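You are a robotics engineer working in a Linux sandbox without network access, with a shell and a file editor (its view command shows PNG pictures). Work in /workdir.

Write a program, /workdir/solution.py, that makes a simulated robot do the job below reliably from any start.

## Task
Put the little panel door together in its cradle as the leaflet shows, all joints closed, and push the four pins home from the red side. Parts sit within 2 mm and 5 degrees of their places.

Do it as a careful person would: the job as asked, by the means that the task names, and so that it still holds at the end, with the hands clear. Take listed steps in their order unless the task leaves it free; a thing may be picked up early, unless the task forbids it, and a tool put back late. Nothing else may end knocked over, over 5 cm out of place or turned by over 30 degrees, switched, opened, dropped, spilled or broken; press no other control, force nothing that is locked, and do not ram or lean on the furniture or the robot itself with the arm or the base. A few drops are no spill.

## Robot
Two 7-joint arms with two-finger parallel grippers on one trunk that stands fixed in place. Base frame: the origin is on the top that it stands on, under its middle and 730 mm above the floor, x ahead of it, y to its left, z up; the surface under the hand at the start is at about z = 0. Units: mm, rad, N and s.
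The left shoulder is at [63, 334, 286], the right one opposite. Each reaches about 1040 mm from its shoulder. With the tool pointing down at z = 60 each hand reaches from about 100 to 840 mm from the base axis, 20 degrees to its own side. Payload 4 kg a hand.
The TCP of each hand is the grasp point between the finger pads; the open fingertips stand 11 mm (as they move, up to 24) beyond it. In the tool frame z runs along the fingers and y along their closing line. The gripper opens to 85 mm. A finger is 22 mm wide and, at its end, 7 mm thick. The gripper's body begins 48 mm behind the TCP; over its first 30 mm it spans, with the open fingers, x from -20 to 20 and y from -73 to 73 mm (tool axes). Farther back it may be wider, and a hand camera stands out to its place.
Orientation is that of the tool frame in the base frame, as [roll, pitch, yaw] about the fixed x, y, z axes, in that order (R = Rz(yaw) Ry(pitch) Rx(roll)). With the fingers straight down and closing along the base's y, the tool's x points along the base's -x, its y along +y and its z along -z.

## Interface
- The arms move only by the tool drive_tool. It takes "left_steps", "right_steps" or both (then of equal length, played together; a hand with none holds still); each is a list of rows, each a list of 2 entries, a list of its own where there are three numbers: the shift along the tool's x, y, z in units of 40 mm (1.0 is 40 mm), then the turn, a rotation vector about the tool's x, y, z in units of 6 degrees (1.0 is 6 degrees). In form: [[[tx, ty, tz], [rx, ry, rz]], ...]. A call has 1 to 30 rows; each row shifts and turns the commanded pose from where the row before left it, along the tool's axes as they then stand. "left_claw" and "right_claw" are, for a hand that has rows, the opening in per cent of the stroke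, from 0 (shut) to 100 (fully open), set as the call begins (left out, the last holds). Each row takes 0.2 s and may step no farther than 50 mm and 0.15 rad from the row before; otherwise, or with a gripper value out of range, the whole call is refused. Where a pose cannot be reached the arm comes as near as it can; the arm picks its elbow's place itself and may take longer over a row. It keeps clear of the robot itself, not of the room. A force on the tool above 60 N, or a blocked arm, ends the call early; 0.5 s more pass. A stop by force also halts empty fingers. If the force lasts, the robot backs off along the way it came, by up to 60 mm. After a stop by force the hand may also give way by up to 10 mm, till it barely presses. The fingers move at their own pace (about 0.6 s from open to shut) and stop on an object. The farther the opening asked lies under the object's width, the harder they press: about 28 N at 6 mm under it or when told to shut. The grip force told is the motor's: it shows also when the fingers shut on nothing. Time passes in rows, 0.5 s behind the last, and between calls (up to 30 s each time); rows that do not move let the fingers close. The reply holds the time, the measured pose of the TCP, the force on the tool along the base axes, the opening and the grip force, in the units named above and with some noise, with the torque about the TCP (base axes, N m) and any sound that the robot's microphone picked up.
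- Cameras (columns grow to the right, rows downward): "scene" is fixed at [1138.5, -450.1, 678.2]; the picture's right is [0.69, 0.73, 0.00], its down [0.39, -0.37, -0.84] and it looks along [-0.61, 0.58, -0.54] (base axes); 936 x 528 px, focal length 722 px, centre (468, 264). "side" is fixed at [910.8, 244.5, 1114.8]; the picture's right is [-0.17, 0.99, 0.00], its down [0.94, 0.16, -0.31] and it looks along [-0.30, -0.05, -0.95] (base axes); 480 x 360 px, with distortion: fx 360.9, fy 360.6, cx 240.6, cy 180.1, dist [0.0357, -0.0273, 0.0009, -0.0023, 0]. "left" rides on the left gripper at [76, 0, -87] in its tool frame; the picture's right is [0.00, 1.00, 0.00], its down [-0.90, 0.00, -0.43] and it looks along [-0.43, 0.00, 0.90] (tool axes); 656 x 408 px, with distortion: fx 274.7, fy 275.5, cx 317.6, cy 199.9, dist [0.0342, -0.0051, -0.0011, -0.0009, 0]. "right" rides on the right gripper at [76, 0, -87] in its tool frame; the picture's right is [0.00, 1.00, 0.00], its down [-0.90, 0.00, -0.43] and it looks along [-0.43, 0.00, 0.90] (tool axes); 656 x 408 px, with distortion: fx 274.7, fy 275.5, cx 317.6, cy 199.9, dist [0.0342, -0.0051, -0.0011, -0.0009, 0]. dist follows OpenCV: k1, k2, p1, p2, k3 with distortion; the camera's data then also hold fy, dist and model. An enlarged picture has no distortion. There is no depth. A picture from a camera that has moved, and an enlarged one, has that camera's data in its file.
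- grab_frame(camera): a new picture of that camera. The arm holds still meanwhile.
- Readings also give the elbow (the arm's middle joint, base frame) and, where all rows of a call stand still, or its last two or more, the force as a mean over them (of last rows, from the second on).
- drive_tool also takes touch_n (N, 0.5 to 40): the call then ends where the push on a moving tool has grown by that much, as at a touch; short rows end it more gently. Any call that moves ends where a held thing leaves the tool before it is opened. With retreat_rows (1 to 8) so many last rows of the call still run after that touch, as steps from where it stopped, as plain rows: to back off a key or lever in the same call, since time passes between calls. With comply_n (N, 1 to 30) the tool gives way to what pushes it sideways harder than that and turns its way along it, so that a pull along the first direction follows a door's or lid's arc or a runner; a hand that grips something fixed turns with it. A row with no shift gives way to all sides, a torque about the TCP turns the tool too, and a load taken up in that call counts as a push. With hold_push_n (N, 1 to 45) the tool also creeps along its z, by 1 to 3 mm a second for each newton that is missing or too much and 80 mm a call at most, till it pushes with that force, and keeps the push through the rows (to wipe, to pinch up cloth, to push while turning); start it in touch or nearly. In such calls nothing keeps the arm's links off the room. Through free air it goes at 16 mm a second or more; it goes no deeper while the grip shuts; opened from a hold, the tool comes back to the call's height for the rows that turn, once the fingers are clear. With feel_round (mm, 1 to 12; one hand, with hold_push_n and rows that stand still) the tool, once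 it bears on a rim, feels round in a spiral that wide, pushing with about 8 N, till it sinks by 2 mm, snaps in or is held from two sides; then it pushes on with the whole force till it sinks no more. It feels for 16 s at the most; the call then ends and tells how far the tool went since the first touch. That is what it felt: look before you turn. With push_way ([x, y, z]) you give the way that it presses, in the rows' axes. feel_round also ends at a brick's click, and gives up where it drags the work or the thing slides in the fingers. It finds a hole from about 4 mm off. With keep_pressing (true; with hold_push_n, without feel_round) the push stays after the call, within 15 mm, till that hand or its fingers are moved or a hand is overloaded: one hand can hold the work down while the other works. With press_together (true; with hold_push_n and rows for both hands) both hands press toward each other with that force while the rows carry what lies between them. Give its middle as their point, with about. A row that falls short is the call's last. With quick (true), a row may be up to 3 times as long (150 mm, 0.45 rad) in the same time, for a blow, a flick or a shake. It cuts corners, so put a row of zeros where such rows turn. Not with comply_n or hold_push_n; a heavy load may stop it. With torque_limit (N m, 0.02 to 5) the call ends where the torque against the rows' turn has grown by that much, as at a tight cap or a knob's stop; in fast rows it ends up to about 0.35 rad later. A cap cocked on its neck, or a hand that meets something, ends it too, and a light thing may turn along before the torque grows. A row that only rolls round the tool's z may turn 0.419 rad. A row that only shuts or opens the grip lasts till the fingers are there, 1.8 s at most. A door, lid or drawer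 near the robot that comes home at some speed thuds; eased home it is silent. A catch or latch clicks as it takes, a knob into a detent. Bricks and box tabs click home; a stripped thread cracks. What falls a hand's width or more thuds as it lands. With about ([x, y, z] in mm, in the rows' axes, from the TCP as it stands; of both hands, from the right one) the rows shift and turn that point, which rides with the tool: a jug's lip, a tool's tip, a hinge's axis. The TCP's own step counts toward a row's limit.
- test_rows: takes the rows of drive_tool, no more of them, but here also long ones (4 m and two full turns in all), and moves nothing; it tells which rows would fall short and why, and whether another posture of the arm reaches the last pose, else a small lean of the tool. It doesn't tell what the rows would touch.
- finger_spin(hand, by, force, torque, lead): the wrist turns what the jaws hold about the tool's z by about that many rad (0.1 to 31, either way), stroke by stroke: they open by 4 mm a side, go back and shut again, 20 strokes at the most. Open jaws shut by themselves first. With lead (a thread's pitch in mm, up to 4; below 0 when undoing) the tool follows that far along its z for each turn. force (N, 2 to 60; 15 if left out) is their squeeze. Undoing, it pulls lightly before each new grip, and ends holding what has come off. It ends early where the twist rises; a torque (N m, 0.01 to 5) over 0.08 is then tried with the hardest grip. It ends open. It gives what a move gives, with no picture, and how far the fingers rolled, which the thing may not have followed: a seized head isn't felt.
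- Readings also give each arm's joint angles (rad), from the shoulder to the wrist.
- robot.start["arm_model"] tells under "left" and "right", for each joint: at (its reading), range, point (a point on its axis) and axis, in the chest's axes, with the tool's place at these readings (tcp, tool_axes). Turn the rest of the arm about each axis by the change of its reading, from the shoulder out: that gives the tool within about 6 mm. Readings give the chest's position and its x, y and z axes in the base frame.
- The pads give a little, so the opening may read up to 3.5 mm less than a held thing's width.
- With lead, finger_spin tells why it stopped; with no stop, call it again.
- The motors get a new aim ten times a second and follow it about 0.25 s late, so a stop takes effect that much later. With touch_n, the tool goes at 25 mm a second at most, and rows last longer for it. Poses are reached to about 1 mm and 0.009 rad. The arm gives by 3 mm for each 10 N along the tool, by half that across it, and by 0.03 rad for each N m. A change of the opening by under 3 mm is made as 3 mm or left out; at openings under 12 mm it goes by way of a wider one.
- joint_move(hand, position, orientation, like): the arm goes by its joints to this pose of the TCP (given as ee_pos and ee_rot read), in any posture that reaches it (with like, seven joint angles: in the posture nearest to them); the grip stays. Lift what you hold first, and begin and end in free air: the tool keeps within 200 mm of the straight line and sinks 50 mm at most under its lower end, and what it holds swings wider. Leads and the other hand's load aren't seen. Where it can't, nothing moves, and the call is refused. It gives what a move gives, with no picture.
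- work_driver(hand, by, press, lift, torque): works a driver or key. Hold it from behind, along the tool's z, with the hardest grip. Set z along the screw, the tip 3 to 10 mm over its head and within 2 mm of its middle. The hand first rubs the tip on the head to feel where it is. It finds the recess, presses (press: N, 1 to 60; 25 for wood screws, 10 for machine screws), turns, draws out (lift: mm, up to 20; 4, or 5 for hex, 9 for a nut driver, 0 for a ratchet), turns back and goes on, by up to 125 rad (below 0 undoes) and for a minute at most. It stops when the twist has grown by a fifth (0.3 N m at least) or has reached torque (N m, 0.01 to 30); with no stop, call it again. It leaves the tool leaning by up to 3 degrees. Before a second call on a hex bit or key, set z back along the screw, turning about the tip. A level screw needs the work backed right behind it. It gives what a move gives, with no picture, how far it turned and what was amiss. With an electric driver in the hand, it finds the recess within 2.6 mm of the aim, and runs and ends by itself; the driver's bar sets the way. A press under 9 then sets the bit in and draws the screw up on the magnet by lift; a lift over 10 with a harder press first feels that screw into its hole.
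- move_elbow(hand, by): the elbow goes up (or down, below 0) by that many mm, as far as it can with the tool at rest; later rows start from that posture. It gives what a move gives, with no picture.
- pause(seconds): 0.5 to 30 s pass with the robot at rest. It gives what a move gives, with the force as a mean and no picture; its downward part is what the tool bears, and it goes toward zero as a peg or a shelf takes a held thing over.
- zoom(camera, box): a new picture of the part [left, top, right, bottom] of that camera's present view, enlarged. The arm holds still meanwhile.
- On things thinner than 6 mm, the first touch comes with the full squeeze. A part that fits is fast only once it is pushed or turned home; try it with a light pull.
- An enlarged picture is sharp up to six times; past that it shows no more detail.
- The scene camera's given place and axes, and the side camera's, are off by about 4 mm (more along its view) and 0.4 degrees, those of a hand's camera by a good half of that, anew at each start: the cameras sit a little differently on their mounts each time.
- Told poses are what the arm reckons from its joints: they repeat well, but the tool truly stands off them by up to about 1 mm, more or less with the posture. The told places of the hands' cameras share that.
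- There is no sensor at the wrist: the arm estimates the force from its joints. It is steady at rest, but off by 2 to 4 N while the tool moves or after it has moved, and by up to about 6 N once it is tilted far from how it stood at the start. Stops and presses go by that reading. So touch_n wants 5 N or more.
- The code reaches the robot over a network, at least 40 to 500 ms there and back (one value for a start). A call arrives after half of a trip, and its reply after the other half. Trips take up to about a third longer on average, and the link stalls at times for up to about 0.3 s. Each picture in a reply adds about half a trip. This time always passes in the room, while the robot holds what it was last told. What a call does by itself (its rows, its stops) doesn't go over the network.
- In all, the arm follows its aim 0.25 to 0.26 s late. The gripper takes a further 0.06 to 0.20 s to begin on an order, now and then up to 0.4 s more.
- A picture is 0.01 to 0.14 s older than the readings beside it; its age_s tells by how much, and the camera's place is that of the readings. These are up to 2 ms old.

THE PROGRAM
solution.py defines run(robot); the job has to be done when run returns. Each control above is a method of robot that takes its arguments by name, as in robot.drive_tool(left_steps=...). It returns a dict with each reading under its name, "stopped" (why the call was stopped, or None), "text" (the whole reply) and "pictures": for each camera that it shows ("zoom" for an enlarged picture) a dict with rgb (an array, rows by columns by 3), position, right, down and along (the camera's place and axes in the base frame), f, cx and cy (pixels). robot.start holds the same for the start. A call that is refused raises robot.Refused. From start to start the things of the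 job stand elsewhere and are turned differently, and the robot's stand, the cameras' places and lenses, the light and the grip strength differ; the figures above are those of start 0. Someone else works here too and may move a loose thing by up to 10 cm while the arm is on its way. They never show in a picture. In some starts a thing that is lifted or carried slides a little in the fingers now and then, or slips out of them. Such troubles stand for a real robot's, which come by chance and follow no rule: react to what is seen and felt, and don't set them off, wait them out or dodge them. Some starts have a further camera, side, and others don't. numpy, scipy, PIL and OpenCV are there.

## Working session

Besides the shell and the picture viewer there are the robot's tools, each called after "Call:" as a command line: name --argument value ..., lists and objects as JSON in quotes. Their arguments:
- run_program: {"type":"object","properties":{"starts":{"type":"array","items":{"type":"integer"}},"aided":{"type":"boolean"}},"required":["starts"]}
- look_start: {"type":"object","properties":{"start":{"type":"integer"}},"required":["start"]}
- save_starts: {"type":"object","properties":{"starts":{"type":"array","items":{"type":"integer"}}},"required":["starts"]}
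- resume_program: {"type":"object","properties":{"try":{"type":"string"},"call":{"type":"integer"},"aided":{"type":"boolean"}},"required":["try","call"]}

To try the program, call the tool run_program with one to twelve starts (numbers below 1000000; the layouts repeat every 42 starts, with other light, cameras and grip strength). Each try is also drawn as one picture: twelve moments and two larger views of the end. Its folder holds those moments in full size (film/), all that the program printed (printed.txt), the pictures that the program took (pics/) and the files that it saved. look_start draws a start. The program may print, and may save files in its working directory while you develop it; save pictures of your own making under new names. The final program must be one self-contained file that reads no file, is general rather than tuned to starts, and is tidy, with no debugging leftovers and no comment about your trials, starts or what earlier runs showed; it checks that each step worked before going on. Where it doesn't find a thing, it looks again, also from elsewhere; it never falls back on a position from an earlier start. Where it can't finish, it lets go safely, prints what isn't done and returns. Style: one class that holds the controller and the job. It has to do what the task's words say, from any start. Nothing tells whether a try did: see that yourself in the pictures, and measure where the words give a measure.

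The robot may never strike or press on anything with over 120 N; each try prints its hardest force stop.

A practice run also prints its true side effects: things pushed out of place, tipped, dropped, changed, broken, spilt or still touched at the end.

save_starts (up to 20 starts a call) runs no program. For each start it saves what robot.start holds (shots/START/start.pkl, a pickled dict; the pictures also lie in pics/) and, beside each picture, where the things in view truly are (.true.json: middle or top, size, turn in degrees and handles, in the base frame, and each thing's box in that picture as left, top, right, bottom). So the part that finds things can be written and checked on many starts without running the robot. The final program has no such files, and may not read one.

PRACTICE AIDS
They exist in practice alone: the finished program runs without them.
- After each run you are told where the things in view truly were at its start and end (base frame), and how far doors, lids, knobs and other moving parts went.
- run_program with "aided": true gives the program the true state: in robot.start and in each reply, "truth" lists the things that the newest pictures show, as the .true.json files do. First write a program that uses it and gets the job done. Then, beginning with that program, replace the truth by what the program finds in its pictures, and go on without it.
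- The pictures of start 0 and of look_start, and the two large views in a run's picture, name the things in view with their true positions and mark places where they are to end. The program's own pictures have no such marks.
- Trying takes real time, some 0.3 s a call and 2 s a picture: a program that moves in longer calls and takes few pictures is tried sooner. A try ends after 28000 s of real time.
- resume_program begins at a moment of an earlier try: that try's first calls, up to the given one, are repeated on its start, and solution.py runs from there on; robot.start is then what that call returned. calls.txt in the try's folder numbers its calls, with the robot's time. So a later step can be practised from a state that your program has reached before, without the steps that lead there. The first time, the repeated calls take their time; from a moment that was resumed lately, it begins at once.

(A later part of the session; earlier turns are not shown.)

View /workdir/pics/a.png

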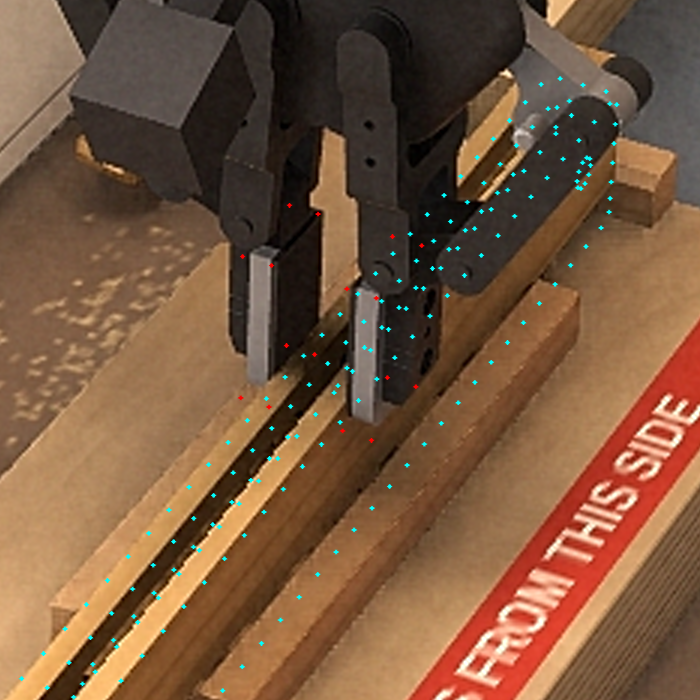

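```bash
cd /workdir && ls && ls dev && wc -l dev/*.py && cat build.sh && cat dev/a_geom.py dev/b_shapes.py
```

```text
build.sh
dev
lst.py
lst2.py
mont.py
pics
runs
shots
solution.py
start0
a_geom.py
b_shapes.py
base.py
c_vision.py
d_find.py
d_grasp.py
e_motion.py
f_survey.py
found_rail_0.pkl
found_rail_1.pkl
found_rail_11.pkl
found_rail_12.pkl
found_rail_14.pkl
found_rail_16.pkl
found_rail_19.pkl
found_rail_2.pkl
found_rail_22.pkl
found_rail_3.pkl
found_rail_6.pkl
found_rail_7.pkl
found_rail_8.pkl
found_rail_9.pkl
found_stile_0.pkl
found_stile_1.pkl
found_stile_11.pkl
found_stile_12.pkl
found_stile_14.pkl
found_stile_16.pkl
found_stile_19.pkl
found_stile_2.pkl
found_stile_22.pkl
found_stile_3.pkl
found_stile_6.pkl
found_stile_7.pkl
found_stile_8.pkl
found_stile_9.pkl
g_job.py
k.py
ld.py
lg.sh
m.py
m1.pkl
m1.py
m2.py
m3.py
m4.py
p1.py
sheet.py
t1.py
tri.py
v1.py
v2.py
v3.py
v4.py
v5.py
v6.py
v7.py
y_debug.py
z_collect.py
z_run.py
   167 dev/a_geom.py
   277 dev/b_shapes.py
    60 dev/base.py
   223 dev/c_vision.py
   348 dev/d_find.py
    69 dev/d_grasp.py
   201 dev/e_motion.py
   121 dev/f_survey.py
   182 dev/g_job.py
    11 dev/k.py
    31 dev/ld.py
   119 dev/m.py
    14 dev/m1.py
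     8 dev/m2.py
    18 dev/m3.py
    16 dev/m4.py
    24 dev/p1.py
    15 dev/sheet.py
    10 dev/t1.py
    40 dev/tri.py
     3 dev/v1.py
     7 dev/v2.py
     8 dev/v3.py
     9 dev/v4.py
    15 dev/v5.py
    18 dev/v6.py
    18 dev/v7.py
    57 dev/y_debug.py
    48 dev/z_collect.py
     5 dev/z_run.py
  2142 total
#!/bin/bash
cd /workdir/dev && cat a_geom.py b_shapes.py c_vision.py d_find.py d_grasp.py e_motion.py f_survey.py g_job.py y_debug.py ${1:-z_run.py} > ../solution.py && cd .. && python3 -c "
import time; t=time.time(); import solution; print('import %.1fs'%(time.time()-t), {k:len(v.G) for k,v in solution.GRASPS.items()})"
"""Assembles the little panel door in its cradle and pins it from the red side.

Lengths are in mm, angles in rad, poses are 4 x 4 matrices in the robot's base frame.
"""
from itertools import combinations, product
from types import SimpleNamespace as Record

import cv2
import numpy as np
from scipy.spatial import ConvexHull
from scipy.spatial.transform import Rotation

X, Y, Z = np.eye(3)
DEG = np.pi / 180
HANDS = ("left", "right")


# ---------------------------------------------------------------- poses

def unit(v):
    v = np.asarray(v, float)
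    return v / np.maximum(np.linalg.norm(v, axis=-1, keepdims=True), 1e-12)


def turn(rotvec):
    return Rotation.from_rotvec(rotvec).as_matrix()


def turn_of(R):
    return Rotation.from_matrix(R).as_rotvec()


def pose(R=None, p=(0, 0, 0)):
    R = np.eye(3) if R is None else np.asarray(R, float)
    p = np.asarray(p, float)
    T = np.zeros(np.broadcast_shapes(R.shape[:-2], p.shape[:-1]) + (4, 4))
    T[..., :3, :3], T[..., :3, 3], T[..., 3, 3] = R, p, 1
    return T


def inverse(T):
    R = np.swapaxes(T[..., :3, :3], -1, -2)
    return pose(R, -(R @ T[..., :3, 3:])[..., 0])


def apply(T, points):
    return np.asarray(points, float) @ np.swapaxes(T[..., :3, :3], -1, -2) + (
        T[:3, 3] if T.ndim == 2 else T[..., None, :3, 3])


def trued(T):
    """T with the rounding errors of its rotation taken out."""
    return pose(Rotation.from_matrix(T[:3, :3]).as_matrix(), T[:3, 3])


def shifted(T, v):
    return pose(T[..., :3, :3], T[..., :3, 3] + v)


def frame(z, y):
    """The rotation with this z axis and with its y axis as near to y as it can be."""
    z = unit(z)
    x = unit(np.cross(y, z))
    return np.stack(np.broadcast_arrays(x, np.cross(z, x), z), -1)


def between(A, B, share):
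    """The poses at these shares of the straight way from A to B."""
    share = np.asarray(share, float)[..., None]
    R = A[:3, :3] @ turn(share * turn_of(A[:3, :3].T @ B[:3, :3]))
    return pose(R, A[:3, 3] + share * (B[:3, 3] - A[:3, 3]))


def apart(A, B):
    """The distance and the angle between two poses."""
    return np.linalg.norm(A[:3, 3] - B[:3, 3]), np.linalg.norm(turn_of(A[:3, :3].T @ B[:3, :3]))


def wrap(angle):
    return (angle + np.pi) % (2 * np.pi) - np.pi


def pointing_down(yaw):
    """The tool's orientation with the fingers straight down and the camera looking toward yaw."""
    return axis_turn(Z, yaw) @ np.diag([-1.0, 1, -1])


def among(item, items):
    return any(item is other for other in items)


# ---------------------------------------------------------------- arm kinematics

def axis_turn(axis, angle):
    K = np.cross(np.eye(3), axis)
    angle = np.asarray(angle, float)[..., None, None]
    return np.eye(3) + np.sin(angle) * K + (1 - np.cos(angle)) * (K @ K)


def arm_from_model(model, chest):
    """The arm's axes with all joints at zero, in the base frame."""
    points, axes = np.array(model["point"], float), unit(model["axis"])
    tool = pose(np.array(model["tool_axes"]).T, model["tcp"])
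    for i, angle in enumerate(model["at"]):
        R = axis_turn(axes[i], -angle)
        back = pose(R, points[i] - R @ points[i])
        points[i + 1:], axes[i + 1:], tool = apply(back, points[i + 1:]), axes[i + 1:] @ R.T, back @ tool
    points, axes, tool = apply(chest, points), axes @ chest[:3, :3].T, chest @ tool
    tool[:3, :3] = Rotation.from_matrix(tool[:3, :3]).as_matrix()
    return Record(points=points, axes=axes, tool=tool, limits=np.array(model["range"], float),
                  signs=np.sign(axes[:, 1] + axes[:, 2]), shoulder=np.r_[points[0, :2], points[1, 2]],
                  upper=points[3, 2] - points[1, 2], fore=points[5, 2] - points[3, 2],
                  hand=tool[2, 3] - points[5, 2])


def forward(arm, q):
    """The tool's pose, and a point on each joint's axis with that axis, at joint angles q."""
    q = np.asarray(q, float)
    T = pose(p=np.zeros(q.shape[:-1] + (3,)))
    points, axes = [], []
    for i in range(7):
        points.append(T[..., :3, :3] @ arm.points[i] + T[..., :3, 3])
        axes.append(T[..., :3, :3] @ arm.axes[i])
        R = axis_turn(arm.axes[i], q[..., i])
        T = T @ pose(R, arm.points[i] - R @ arm.points[i])
    return T @ arm.tool, np.stack(points, -2), np.stack(axes, -2)


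def postures(arm, T, swivel):
    """Joint angles that bring the tool about to T, the elbow swung from its highest place by swivel.

    Returns them with the room that is left to the nearest joint limit, below 0 if out of reach.
    """
    swivel = np.asarray(swivel, float)[..., None]
    line = T[..., :3, 3] - arm.hand * T[..., :3, 2] - arm.shoulder
    reach = np.linalg.norm(line, axis=-1, keepdims=True)
    way = line / reach
    lean = np.clip((reach ** 2 + arm.upper ** 2 - arm.fore ** 2) / (2 * reach * arm.upper), -1, 1)
    side = unit(np.cross(Z, way))
    out = np.cos(swivel) * np.cross(way, side) + np.sin(swivel) * side
    upper = lean * way + np.sqrt(1 - lean ** 2) * out
    fore = unit(line - arm.upper * upper)
    heading = np.arctan2(upper[..., 1], upper[..., 0])
    flip = np.where(np.abs(wrap(heading - np.arctan2(way[..., 1], way[..., 0]))) > np.pi / 2, -1, 1)
    a1, a2 = wrap(heading + (flip < 0) * np.pi), flip * np.arccos(np.clip(upper[..., 2], -1, 1))
    R = axis_turn(Z, a1) @ axis_turn(Y, a2)
    v = (fore[..., None, :] @ R)[..., 0, :]
    a3, a4 = np.arctan2(v[..., 1], v[..., 0]), np.arccos(np.clip(v[..., 2], -1, 1))
    W = np.swapaxes(R @ axis_turn(Z, a3) @ axis_turn(Y, a4), -1, -2) @ T[..., :3, :3] @ arm.tool[:3, :3].T
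    flip = np.where(W[..., 0, 2] < -0.5 * np.abs(W[..., 1, 2]), -1, 1)
    a5 = np.arctan2(flip * W[..., 1, 2], flip * W[..., 0, 2])
    a6 = flip * np.arccos(np.clip(W[..., 2, 2], -1, 1))
    a7 = np.arctan2(flip * W[..., 2, 1], -flip * W[..., 2, 0])
    q = np.stack(np.broadcast_arrays(a1, a2, a3, a4, a5, a6, a7), -1) * arm.signs
    room = np.minimum(q - arm.limits[:, 0], arm.limits[:, 1] - q).min(-1)
    return q, np.minimum(room, (arm.upper + arm.fore - reach[..., 0]) / 50)


def track(arm, q, T, rounds=4):
    """The joint angles nearest to q that put the tool at T."""
    q = np.array(q, float)
    for _ in range(rounds):
        now, points, axes = forward(arm, q)
        J = np.r_[np.cross(axes, now[:3, 3] - points).T / 300, axes.T]
        error = np.r_[(T[:3, 3] - now[:3, 3]) / 300, turn_of(T[:3, :3] @ now[:3, :3].T)]
        q += J.T @ np.linalg.solve(J @ J.T + 1e-4 * np.eye(6), error)
    return q


# ---------------------------------------------------------------- boxes and clearance
# A box is a 4 x 4 pose whose last row holds its half sizes.

def span(v):
    return (-v, v) if np.isscalar(v) else v


def box(x, y, z):
    ends = np.array([span(x), span(y), span(z)], float)
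    B = pose(p=ends.mean(1))
    B[3, :3] = np.abs(ends[:, 1] - ends[:, 0]) / 2
    return B


def bar(a, b, across, half_x, half_y):
    """A box from a to b, its y axis toward across."""
    a, b = np.asarray(a, float), np.asarray(b, float)
    B = pose(frame(b - a, across), (a + b) / 2)
    B[..., 3, 0], B[..., 3, 1], B[..., 3, 2] = half_x, half_y, np.linalg.norm(b - a, axis=-1) / 2
    return B


def placed(T, boxes):
    rigid = boxes.copy()
    rigid[..., 3, :3] = 0
    moved = T[..., None, :, :] @ rigid
    moved[..., 3, :3] = boxes[..., 3, :3]
    return moved


def grown(boxes, margin):
    boxes = np.array(boxes)
    boxes[..., 3, :3] += margin
    return boxes


def separation(A, B):
    """The widest gap along a separating axis for pairs of boxes, below 0 where they overlap."""
    a, b = A[:, 3, :3], B[:, 3, :3]
    R = np.swapaxes(A[:, :3, :3], 1, 2) @ B[:, :3, :3]
    t = np.einsum("nij,ni->nj", A[:, :3, :3], B[:, :3, 3] - A[:, :3, 3])
    S = np.abs(R)
    gap = np.maximum((np.abs(t) - a - np.einsum("nij,nj->ni", S, b)).max(1),
                     (np.abs(np.einsum("nij,ni->nj", R, t)) - b - np.einsum("nij,ni->nj", S, a)).max(1))
    u, v = [1, 2, 0], [2, 0, 1]
    length = np.sqrt(np.maximum(1 - R ** 2, 0))
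    cross = (np.abs(t[:, v, None] * R[:, u] - t[:, u, None] * R[:, v]) - a[:, u, None] * S[:, v]
             - a[:, v, None] * S[:, u] - b[:, None, u] * S[:, :, v] - b[:, None, v] * S[:, :, u])
    return np.maximum(gap, np.where(length > 0.05, cross / np.maximum(length, 0.05), -1e9).max((1, 2)))


def clearance(moving, fixed, cap=25.0):
    """For each set of boxes in moving (..., n, 4, 4), its least gap to the fixed boxes, at most cap."""
    flat = moving.reshape(-1, 4, 4)
    gaps = np.full(len(flat), float(cap))
    size = np.linalg.norm(flat[:, 3, :3], axis=1)
    for B in fixed:
        outside = np.maximum(np.abs((flat[:, :3, 3] - B[:3, 3]) @ B[:3, :3]) - B[3, :3], 0)
        near = np.nonzero(np.linalg.norm(outside, axis=1) - size < np.maximum(gaps, 0.01))[0]
        if len(near):
            gaps[near] = np.minimum(gaps[near], separation(flat[near], np.broadcast_to(B, (len(near), 4, 4))))
    return gaps.reshape(moving.shape[:-2]).min(-1)


# ---------------------------------------------------------------- the robot's body

def fingertip(opening):
    """How far the fingertips stand beyond the TCP."""
    return np.sqrt(57 ** 2 - (opening / 2 - 6) ** 2) - 33


def finger_boxes(opening):
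    w, tip = opening / 2, fingertip(opening)
    boxes = []
    for s in (-1, 1):
        knee = (0, s * (56 + 0.22 * w), -65 - 0.54 * w)
        boxes += [box(11, (s * w, s * (w + 7)), (tip - 38, tip)),
                  box(8, (s * (w + 7), s * (w + 13.5)), (tip - 40, tip - 7)),
                  box(15, (s * (w + 1.5), s * (w + 34)), (tip - 58, tip - 38)),
                  bar((0, s * (w + 7.5), tip - 48), (0, s * 13, -86), Y, 19.5, 6),
                  bar((0, s * (w + 27), tip - 48), knee, Y, 15, 8),
                  bar((0, s * 30, -88), np.array(knee) + (0, s * 6, -4), Y, 15, 9)]
    return np.array(boxes)


HAND_BODY = grown([box(15, 42, (-104, -49)), box(36, 36, (-146, -102)), box((-57, -30), 18, (-121, -83)),
                   box((64, 100), 17, (-118, -83)), box((36, 70), 8, (-129, -104)),
                   box((36, 80), 42, (-166, -140)), box(41, 41, (-355, -146))], 3)
ROOM = np.array([box(3000, 3000, (-200, 0)), box(75, 75, (0, 140)), box((-150, 35), 45, (140, 900)),
                 box((5, 115), (275, 385), (0, 350)), box((5, 115), (-385, -275), (0, 350)),
                 box((-900, -130), 3000, (0, 2000))])


def hand_boxes(opening):
    return np.concatenate([finger_boxes(opening), HAND_BODY])


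def link_boxes(arm, q):
    """Boxes round the forearm and the outer half of the upper arm."""
    _, points, axes = forward(arm, q)
    ends = points[..., 2:4, :], points[..., [3, 5], :]
    way = unit(ends[1] - ends[0])
    return bar(ends[0] - 45 * way, ends[1] + 45 * way, axes[..., 3:4, :], 54, 54)


# ---------------------------------------------------------------- the things of the job

def block(x, y, z):
    return np.array(list(product(span(x), span(y), span(z))), float)


def mirrored(points, axis):
    return [points, points * (1 - 2 * axis)]


def circle(centre, radius, normal, corners=10):
    u = np.roll(normal, 1)
    angle = np.arange(corners)[:, None] * 2 * np.pi / corners
    return np.array(centre) + radius * (np.cos(angle) * u + np.sin(angle) * np.cross(normal, u))


def patch(x, y, z):
    return block(x, y, (z, z))[[0, 2, 6, 4]]


def planes_of(pieces):
    """The face planes of convex pieces, padded to one length."""
    planes = [np.unique(np.round(ConvexHull(points).equations, 6) + 0.0, axis=0) for points in pieces]
    most = max(map(len, planes))
    return np.array([np.r_[p, np.tile([0, 0, 0, -1.0], (most - len(p), 1))] for p in planes])


def inside(planes, points):
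    return ((planes[..., :3] @ points.T + planes[..., 3:]).max(1) < 1e-4).any(0)


def edges_of(points, planes):
    on = np.abs(points @ planes[:, :3].T + planes[:, 3]) < 1e-3
    for i, j in zip(*np.nonzero(np.triu(on.T.astype(int) @ on, 1) > 1)):
        ends = points[on[:, i] & on[:, j]]
        along = ends @ np.cross(planes[i, :3], planes[j, :3])
        if np.ptp(along) > 1e-3:
            yield ends[along.argmin()], ends[along.argmax()], planes[i, :3], planes[j, :3]


def face_spots(pieces, planes, count):
    """Points spread evenly over the outer faces, as rows of place, normal and the piece's number."""
    rng = np.random.default_rng(0)
    hulls = [ConvexHull(points) for points in pieces]
    corners = np.concatenate([hull.points[hull.simplices] for hull in hulls])
    tags = np.concatenate([np.c_[hull.equations[:, :3], np.full(len(hull.simplices), i)]
                           for i, hull in enumerate(hulls)])
    area = np.linalg.norm(np.cross(corners[:, 1] - corners[:, 0], corners[:, 2] - corners[:, 0]), axis=1)
    chosen = rng.choice(len(area), 5 * count, p=area / area.sum())
    points = np.einsum("nk,nkc->nc", rng.dirichlet((1.5, 1.5, 1.5), len(chosen)), corners[chosen])
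    free = ~np.any([inside(planes, points + reach * tags[chosen, :3]) for reach in (0.5, 7)], axis=0)
    return np.c_[points, tags[chosen]][free][:count]


def shape(pieces, colours, boxes, marks=(), same=(), step=7.0, smooth=False):
    """A thing's model: convex pieces with their colours, outlines marked on them, and coarse boxes.

    same lists the turns, in half turns, that leave the thing as it was.
    """
    planes = planes_of(pieces)
    edges = [edge for points, own in zip(pieces, planes) for edge in edges_of(points, own)]
    edges += [(a, b, normal, normal) for line, normal in marks for a, b in zip(line, np.roll(line, 1, 0))]
    samples = []
    for a, b, n1, n2 in edges:
        length = np.linalg.norm(b - a)
        count = max(1, round(length / np.clip(length / 5, step / 2, step)))
        points = a + (np.arange(count)[:, None] + 0.5) / count * (b - a)
        filled = np.ones(count)
        if n1 is not n2:
            u, v = 0.1 * np.linalg.pinv(np.array([n1, n2])).T
            filled = np.sum([inside(planes, points + s * u + t * v) for s, t in product((-1, 1), repeat=2)], 0)
        samples += [np.r_[p, unit(b - a), n1, n2, length / count, f == 1] for p, f in zip(points, filled) if f % 2]
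    samples, spots = np.array(samples), face_spots(pieces, planes, 150)
    colours = np.array(colours + colours[-1:] * (len(pieces) - len(colours)))
    corners = np.concatenate(pieces)
    return Record(planes=planes, points=samples[:, :3], along=samples[:, 3:6], span=samples[:, 12],
                  normals=samples[:, 6:12].reshape(-1, 2, 3), convex=samples[:, 13] > 0, smooth=smooth,
                  spots=spots[:, :3], spot_normals=spots[:, 3:6], spot_colours=colours[spots[:, 6].astype(int)],
                  boxes=np.array(boxes), radius=np.linalg.norm(corners, axis=1).max(), corners=corners,
                  same=[pose()] + [pose(turn(np.pi * axis)) for axis in same])


OAK, BEECH, GREY, RED, WALNUT, PAPER, PLAIN = range(7)
BASE_TOP, BOARD_TOP = 40.0, 9.0
MORTISE_PITCH, RAIL_BODY, RAIL_END = 117.0, 59.0, 83.0
PIN_END, PIN_NECK = 26.0, -2.0


def cradle_shape():
    def fence(sign, top):
        return np.r_[block(85, (sign * 9.35, sign * 23.35), (40, top - 3)),
                     block(85, (sign * 12.3, sign * 23.35), (top, top))]
    stop = np.r_[block((135.6, 149.7), 20, (40, 51)), block((138.6, 149.7), 20, (54, 54))]
    return shape([block(150, 70, (0, 40)), fence(1, 64), fence(-1, 54), *mirrored(stop, X)], [BEECH],
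                 [box(150, 70, (0, 40)), box(85, (9.4, 23.4), (40, 64)), box(85, (-23.4, -9.4), (40, 54)),
                  box((135.6, 150), 20, (40, 54)), box((-150, -135.6), 20, (40, 54))],
                 marks=[(patch(130, (-65, -45), 40), Z)], step=10)


def stile_shape():
    pieces = [block(135, 9, (-18, -10)), *mirrored(block(135, (3.05, 9), (-10, 18)), Y),
              *mirrored(block((127, 135), 3.05, (-10, 18)), X), *mirrored(block((10.1, 107), 3.05, (-10, 10.3)), X)]
    holes = [(circle((x * MORTISE_PITCH, 9 * y, 6), 4.1, y * Y), y * Y) for x, y in product((-1, 1), repeat=2)]
    return shape(pieces, [OAK], [box(135, 9, 18)], marks=holes, same=[Z], step=9)


def rail_shape(end):
    tenon = np.r_[block(9.85, 2.8, (RAIL_BODY, RAIL_END - 3)), block(7.5, 1.8, (RAIL_END, RAIL_END))]
    pieces = [*mirrored(block(18, (3.05, 9), RAIL_BODY), Y), block((-18 if end else -10, 10), 3.05, RAIL_BODY),
              *mirrored(tenon, Z)]
    holes = [(circle((0, 2.8 * y, 71 * z), 4.4, y * Y), y * Y) for y, z in product((-1, 1), repeat=2)]
    return shape(pieces, [OAK], [box(18, 9, RAIL_BODY), box(9.9, 2.8, RAIL_END)], marks=holes if end else (),
                 same=[X] if end else [X, Y, Z], step=7)


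def panel_shape():
    pieces = [np.r_[block(47.5, 2.6, 62.5), block(45.6, 1.3, 66.5)],
              np.r_[block(36.5, 2.6, 55.5), block(24.6, 6.9, 43.6)]]
    return shape(pieces, [WALNUT], [box(47.5, 2.6, 66.5), box(31, 7, 50)], same=[X, Y, Z], step=8)


def pin_shape():
    def lathe(*profile):
        return np.concatenate([circle((0, 0, z), r, Z, 20) for z, r in profile])
    head = lathe((PIN_NECK, 7.1), (PIN_NECK + 0.5, 7.55), (PIN_END - 1.2, 7.55), (PIN_END, 6.5))
    shaft = lathe((-PIN_END, 1.9), (-19.5, 3.8), (PIN_NECK, 3.8))
    return shape([head, shaft], [RED, PLAIN], [box(7, 7, (PIN_NECK, PIN_END)), box(3.5, 3.5, (-PIN_END, PIN_NECK))],
                 same=[k / 12 * Z for k in range(1, 24)], step=4, smooth=True)


PANEL_STANDS = ((40, -5, 0), (-40, -100, 0))


def rail_board_shape():
    pieces = [block(125, 155, (0, 9)), block(110, (81, 109), (9, 35))]
    boxes = [box(125, 155, (0, 9)), box(110, (81, 109), (9, 35))]
    for at in PANEL_STANDS:
        pieces += [p + at for p in [block(55, 14, (9, 21)), *mirrored(block((40, 55), 14, (21, 49)), X)]]
        boxes += list(placed(pose(p=at), np.array([box(55, 14, (9, 21)), box((40, 55), 14, (21, 49)),
                                                   box((-55, -40), 14, (21, 49))])))
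    slots = [(patch((x - 10.3, x + 10.3), (91.7, 98.3), 35), Z) for x in (-80, 0, 80)]
    return shape(pieces, [GREY, BEECH], boxes, marks=slots, step=12)


def stile_board_shape():
    holes = [(circle((-75, y, 35), 3.8, Z, 8), Z) for y in (-105, -35, 35, 105)]
    return shape([block(125, 155, (0, 9)), block((-88, -62), 125, (9, 35))], [GREY, BEECH],
                 [box(125, 155, (0, 9)), box((-88, -62), 125, (9, 35))], marks=holes, step=12)


def leaflet_shape():
    foot, top = np.array((0, -96, 1)), np.array((0, 55, 263))
    sheet = pose(frame(np.cross(X, top - foot), top - foot), foot)
    cells = [(apply(sheet, patch((x, x + 102), (y, y + 133), 0.5)), sheet[:3, 2])
             for x, y in ((-204, 6), (0, 6), (-102, 139), (102, 139), (102, 6))]
    return shape([apply(sheet, block(210, (0, 302), 0.5))], [PAPER],
                 [bar(foot, top, Y, 210, 3), box(210, 96, (0, 2)), box(140, (20, 96), (0, 200))], marks=cells, step=16)


SHAPES = {"cradle": cradle_shape(), "stile": stile_shape(), "end rail": rail_shape(True),
          "centre rail": rail_shape(False), "panel": panel_shape(), "pin": pin_shape(),
          "rail board": rail_board_shape(), "stile board": stile_board_shape(), "leaflet": leaflet_shape()}


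def thing(kind, T):
    return Record(kind=kind, shape=SHAPES[kind], T=T)


def boxes_of(things):
    return np.concatenate([placed(t.T, t.shape.boxes) for t in things] + [np.zeros((0, 4, 4))])
```

```bash
cd /workdir && cat dev/c_vision.py
```

```text
# ---------------------------------------------------------------- pictures

def camera_pose(picture):
    axes = np.array([picture["right"], picture["down"], picture["along"]]).T
    return pose(Rotation.from_matrix(axes).as_matrix(), picture["position"])


def view_of(picture, hand, mount_fix, fingers):
    told = camera_pose(picture)
    return Record(rgb=picture["rgb"], hand=hand, told=told, T=told @ mount_fix, fingers=grown(fingers, 2),
                  f=picture["f"], centre=np.array([picture["cx"], picture["cy"]]) - 0.5, cache={})


def cached(work):
    """Keeps what is worked out from a view's pixels with that view."""
    def once(view, *args):
        if (work, args) not in view.cache:
            view.cache[work, args] = work(view, *args)
        return view.cache[work, args]
    return once


def project(view, points):
    p = apply(inverse(view.T), points)
    depth = np.maximum(p[..., 2], 1.0)
    return view.f * p[..., :2] / depth[..., None] + view.centre, depth


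def rays(view, uv):
    return unit(np.concatenate([(uv - view.centre) / view.f, np.ones_like(uv[..., :1])], -1)) @ view.T[:3, :3].T


def in_frame(view, uv, margin=4):
    height, width = view.rgb.shape[:2]
    u, v = uv[..., 0], uv[..., 1]
    return (u > margin) & (v > margin) & (u < width - 1 - margin) & (v < height - 1 - margin)


def pixels(view, uv):
    """Row and column of the pixels nearest to uv."""
    height, width = view.rgb.shape[:2]
    return np.clip(uv[..., 1] + 0.5, 0, height - 1).astype(int), np.clip(uv[..., 0] + 0.5, 0, width - 1).astype(int)


@cached
def tones(view, blur):
    """Brightness, warmth and yellowness, on a log scale so that shade changes only the first."""
    light = np.log(cv2.GaussianBlur(view.rgb.astype(np.float32), (0, 0), blur) + 10)
    return light @ np.float32([[0.35, 1, -1], [0.5, 0, 2], [0.15, -1, -1]])


def box_planes(boxes):
    normals = np.swapaxes(boxes[:, :3, :3], 1, 2)
    normals = np.concatenate([normals, -normals], 1)
    offsets = -np.einsum("bkc,bc->bk", normals, boxes[:, :3, 3]) - np.tile(boxes[:, 3, :3], 2)
    return np.concatenate([normals, offsets[..., None]], -1)


def blocked(points, eye, planes):
    """Which points have one of the convex pieces between them and the eye."""
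    start = planes[..., :3] @ points.T + planes[..., 3:] + 0.05
    rate = (planes[..., :3] @ eye + planes[..., 3] + 0.05)[..., None] - start
    t = -start / np.where(np.abs(rate) < 1e-9, 1e-9, rate)
    enter, leave = np.where(rate < -1e-9, t, 0).max(1), np.where(rate < -1e-9, 1, t).min(1)
    return (np.minimum(leave, 1) > np.maximum(enter, 0) + 5e-4).any(0)


def in_sight(view, part, local, screens, wanted):
    """The numbers of those wanted points of the part that the view shows."""
    eye, world = view.T[:3, 3], apply(part.T, local)
    keep = np.nonzero(wanted & in_frame(view, project(view, world)[0]))[0]
    keep = keep[~blocked(local[keep], apply(inverse(part.T), eye), part.shape.planes)]
    return keep[~blocked(world[keep], eye, box_planes(np.concatenate([view.fingers, grown(screens, -0.8)])))]


def outline(view, part, screens):
    """The points on the part's edges that the view shows, and how its moves shift them across the edges."""
    form, C = part.shape, view.T
    facing = np.einsum("nkc,nc->nk", form.normals, apply(inverse(part.T), C[:3, 3]) - form.points) > 0
    wanted = facing.any(1)
    if form.smooth:
        wanted &= (facing[:, 0] != facing[:, 1]) | (np.prod(form.normals, axis=1).sum(1) < 0.85)
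    keep = in_sight(view, part, form.points, screens, wanted)
    points, along = apply(part.T, form.points[keep]), form.along[keep] @ part.T[:3, :3].T
    uv, depth = project(view, points)
    run = (project(view, points + 0.1 * along)[0] - uv) * 10 * form.span[keep, None]
    across, length = unit(run)[:, ::-1] * (-1, 1), np.linalg.norm(run, axis=1)
    shift = np.c_[across * view.f, -(across * (uv - view.centre)).sum(1)] / depth[:, None] @ C[:3, :3].T
    return Record(view=view, index=keep, points=points, uv=uv, run=run, across=across, scale=view.f / depth,
                  weight=np.minimum(length / 8, 1.5), shift=shift)


def contrast(line, reach):
    """How strong an edge the picture has at each offset across the outline, up to reach mm off."""
    width = max(reach * np.median(line.scale), 2.5)
    step = max(0.5, width / 20)
    offsets = step * np.arange(-np.ceil(width / step) - 3, np.ceil(width / step) + 4)
    image = tones(line.view, 0.6 * 2 ** max(0, round(np.log2(step * 1.3))))
    grid = (line.uv[:, None, None] + line.across[:, None, None] * offsets[:, None, None]
            + line.run[:, None, None] * np.linspace(-0.4, 0.4, 5)[:, None]).astype(np.float32)
    profile = cv2.remap(image, grid.reshape(len(grid), -1, 2), None, cv2.INTER_LINEAR, borderMode=cv2.BORDER_REPLICATE)
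    profile = profile.reshape(len(grid), -1, 5, 3).mean(2)
    return offsets[2:-2], np.linalg.norm((profile[:, 4:] - profile[:, :-4]) * (1, 0.7, 0.7), axis=-1), width


def peaks_of(strength):
    peak = np.zeros(strength.shape)
    peak[:, 1:-1] = (strength[:, 1:-1] > strength[:, :-2]) & (strength[:, 1:-1] >= strength[:, 2:])
    return peak * strength ** 2 / (strength ** 2 + 0.09 ** 2)


def nearest_edges(line, reach):
    """For each point of the outline the offset of the picture's edge in pixels, and how sure that edge is."""
    offsets, strength, width = contrast(line, reach)
    peaks = peaks_of(strength)
    best = np.clip((peaks * np.exp(-2 * (offsets / width) ** 2)).argmax(1), 1, len(offsets) - 2)
    each = np.arange(len(best))
    before, at, after = (strength[each, best + k] for k in (-1, 0, 1))
    fine = np.clip(0.5 * (before - after) / np.minimum(before - 2 * at + after, -1e-6), -0.5, 0.5)
    return offsets[best] + fine * (offsets[1] - offsets[0]), peaks[each, best], width


def outlines(views, parts, screens):
    """The outlines of parts that move as one, about the middle of the first."""
    lines = [outline(view, part, np.concatenate([screens, boxes_of([p for p in parts if p is not part])]))
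             for view, part in product(views, parts)]
    for line in lines:
        line.J = np.c_[line.shift, np.cross(line.points - parts[0].T[:3, 3], line.shift)]
    return [line for line in lines if len(line.uv) > 2]


def nudge(parts, step):
    middle = pose(p=parts[0].T[:3, 3])
    change = nudged(middle, step) @ inverse(middle)
    for part in parts:
        part.T = change @ part.T


def nudged(T, step):
    return pose(turn(step[3:]) @ T[:3, :3], T[:3, 3] + step[:3])


def step_to(A, B):
    return np.r_[B[:3, 3] - A[:3, 3], turn_of(B[:3, :3] @ A[:3, :3].T)]


def freedom(shift, angle, axes=np.eye(3)):
    """How far a pose may be off, in mm and degrees along the axes: the root of its covariance."""
    return np.kron(np.eye(2), axes) * np.r_[np.ones(3) * shift, np.ones(3) * angle * DEG]


def snap(parts, views, screens, free):
    """Searches the poses that free allows for the one whose outline lies best on the pictures' edges."""
    lines = outlines(views, parts, screens)
    if not lines:
        return
    tables = []
    for line in lines:
        spread = np.linalg.norm(line.J @ free, axis=1) / line.scale
        offsets, strength, _ = contrast(line, 2.5 * np.percentile(spread, 80) + 1)
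        tables.append((line, offsets, peaks_of(strength).astype(np.float32)))
    rng, kept = np.random.default_rng(0), np.zeros((1, 6))
    for spread, count in ((1.0, 1500), (0.45, 500), (0.2, 400), (0.1, 300)):
        tried = np.r_[kept, kept[rng.integers(len(kept), size=count)] + spread * rng.normal(size=(count, 6))]
        score = -0.3 * (tried ** 2).sum(1)
        for line, offsets, peaks in tables:
            blur = 0.8 + 3 * spread
            table = np.minimum(cv2.GaussianBlur(peaks, (25, 1), blur) * blur * 2.5, 1)
            table -= table.mean(1, keepdims=True)
            table[:, [0, -1]] = 0
            at = (tried @ (line.J @ free).T - offsets[0]) / (offsets[1] - offsets[0]) + 0.5
            score += table[np.arange(len(table)), np.clip(at, 0, len(offsets) - 1).astype(int)] @ line.weight
        kept = tried[np.argsort(-score)[:max(4, int(24 * spread))]]
    nudge(parts, free @ kept[0])


def fit(parts, views, screens, free, reaches=(2.5, 1.6, 1.0, 0.7), search=True):
    """Moves the parts as one, as far as free lets them, till their edges lie on those in the pictures.

    Returns the covariance of the pose.
    """
    start, prior = parts[0].T, np.linalg.inv(free @ free.T)
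    if search:
        snap(parts, views, screens, free)
    for reach in reaches:
        H, g = prior.copy(), prior @ step_to(parts[0].T, start)
        for line in outlines(views, parts, screens):
            offset, sure, width = nearest_edges(line, reach)
            weight = line.weight * sure / (1 + (3 * offset / width) ** 2) / (1 + (0.25 * line.scale) ** 2)
            H += line.J.T @ (line.J * weight[:, None])
            g += line.J.T @ (weight * offset)
        nudge(parts, np.linalg.solve(H, g))
    return np.linalg.inv(H)


def calibrate(part, views, screens):
    """Fits a standing thing together with the camera's error on its mount, and returns that error."""
    H = np.diag(np.r_[freedom((5, 5, 0.3), (0.1, 0.1, 3)).diagonal(), freedom(2.5, 0.2).diagonal()] ** -2)
    g = np.zeros(12)
    for view in views:
        seen = thing(part.kind, part.T)
        view.T, R = view.told, view.told[:3, :3]
        fit([seen], [view], screens, freedom((4, 4, 3), (0.3, 0.3, 0.8)))
        spread = fit([seen], [view], screens, freedom(10, 3), search=False) + freedom(0.2, 0.03) ** 2
        lever = np.cross(R.T, (seen.T - view.T)[:3, 3]).T
        J = np.c_[np.eye(6), -np.block([[R, lever], [0 * R, R]])]
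        H += J.T @ np.linalg.solve(spread, J)
        g += J.T @ np.linalg.solve(spread, step_to(part.T, seen.T))
    step = np.linalg.solve(H, g)
    part.T = nudged(part.T, step[:6])
    return nudged(pose(), step[6:])


def edge_support(parts, views, screens, within=0.8):
    """The share of the parts' outline that lies on edges in the pictures, and how much outline shows."""
    found = total = 0.0
    for line in outlines(views, parts, screens):
        offset, sure, _ = nearest_edges(line, within)
        found += line.weight @ (sure * np.exp(-0.5 * (offset / np.maximum(within * line.scale, 0.9)) ** 2))
        total += line.weight.sum()
    return found / max(total, 1e-6), total
```

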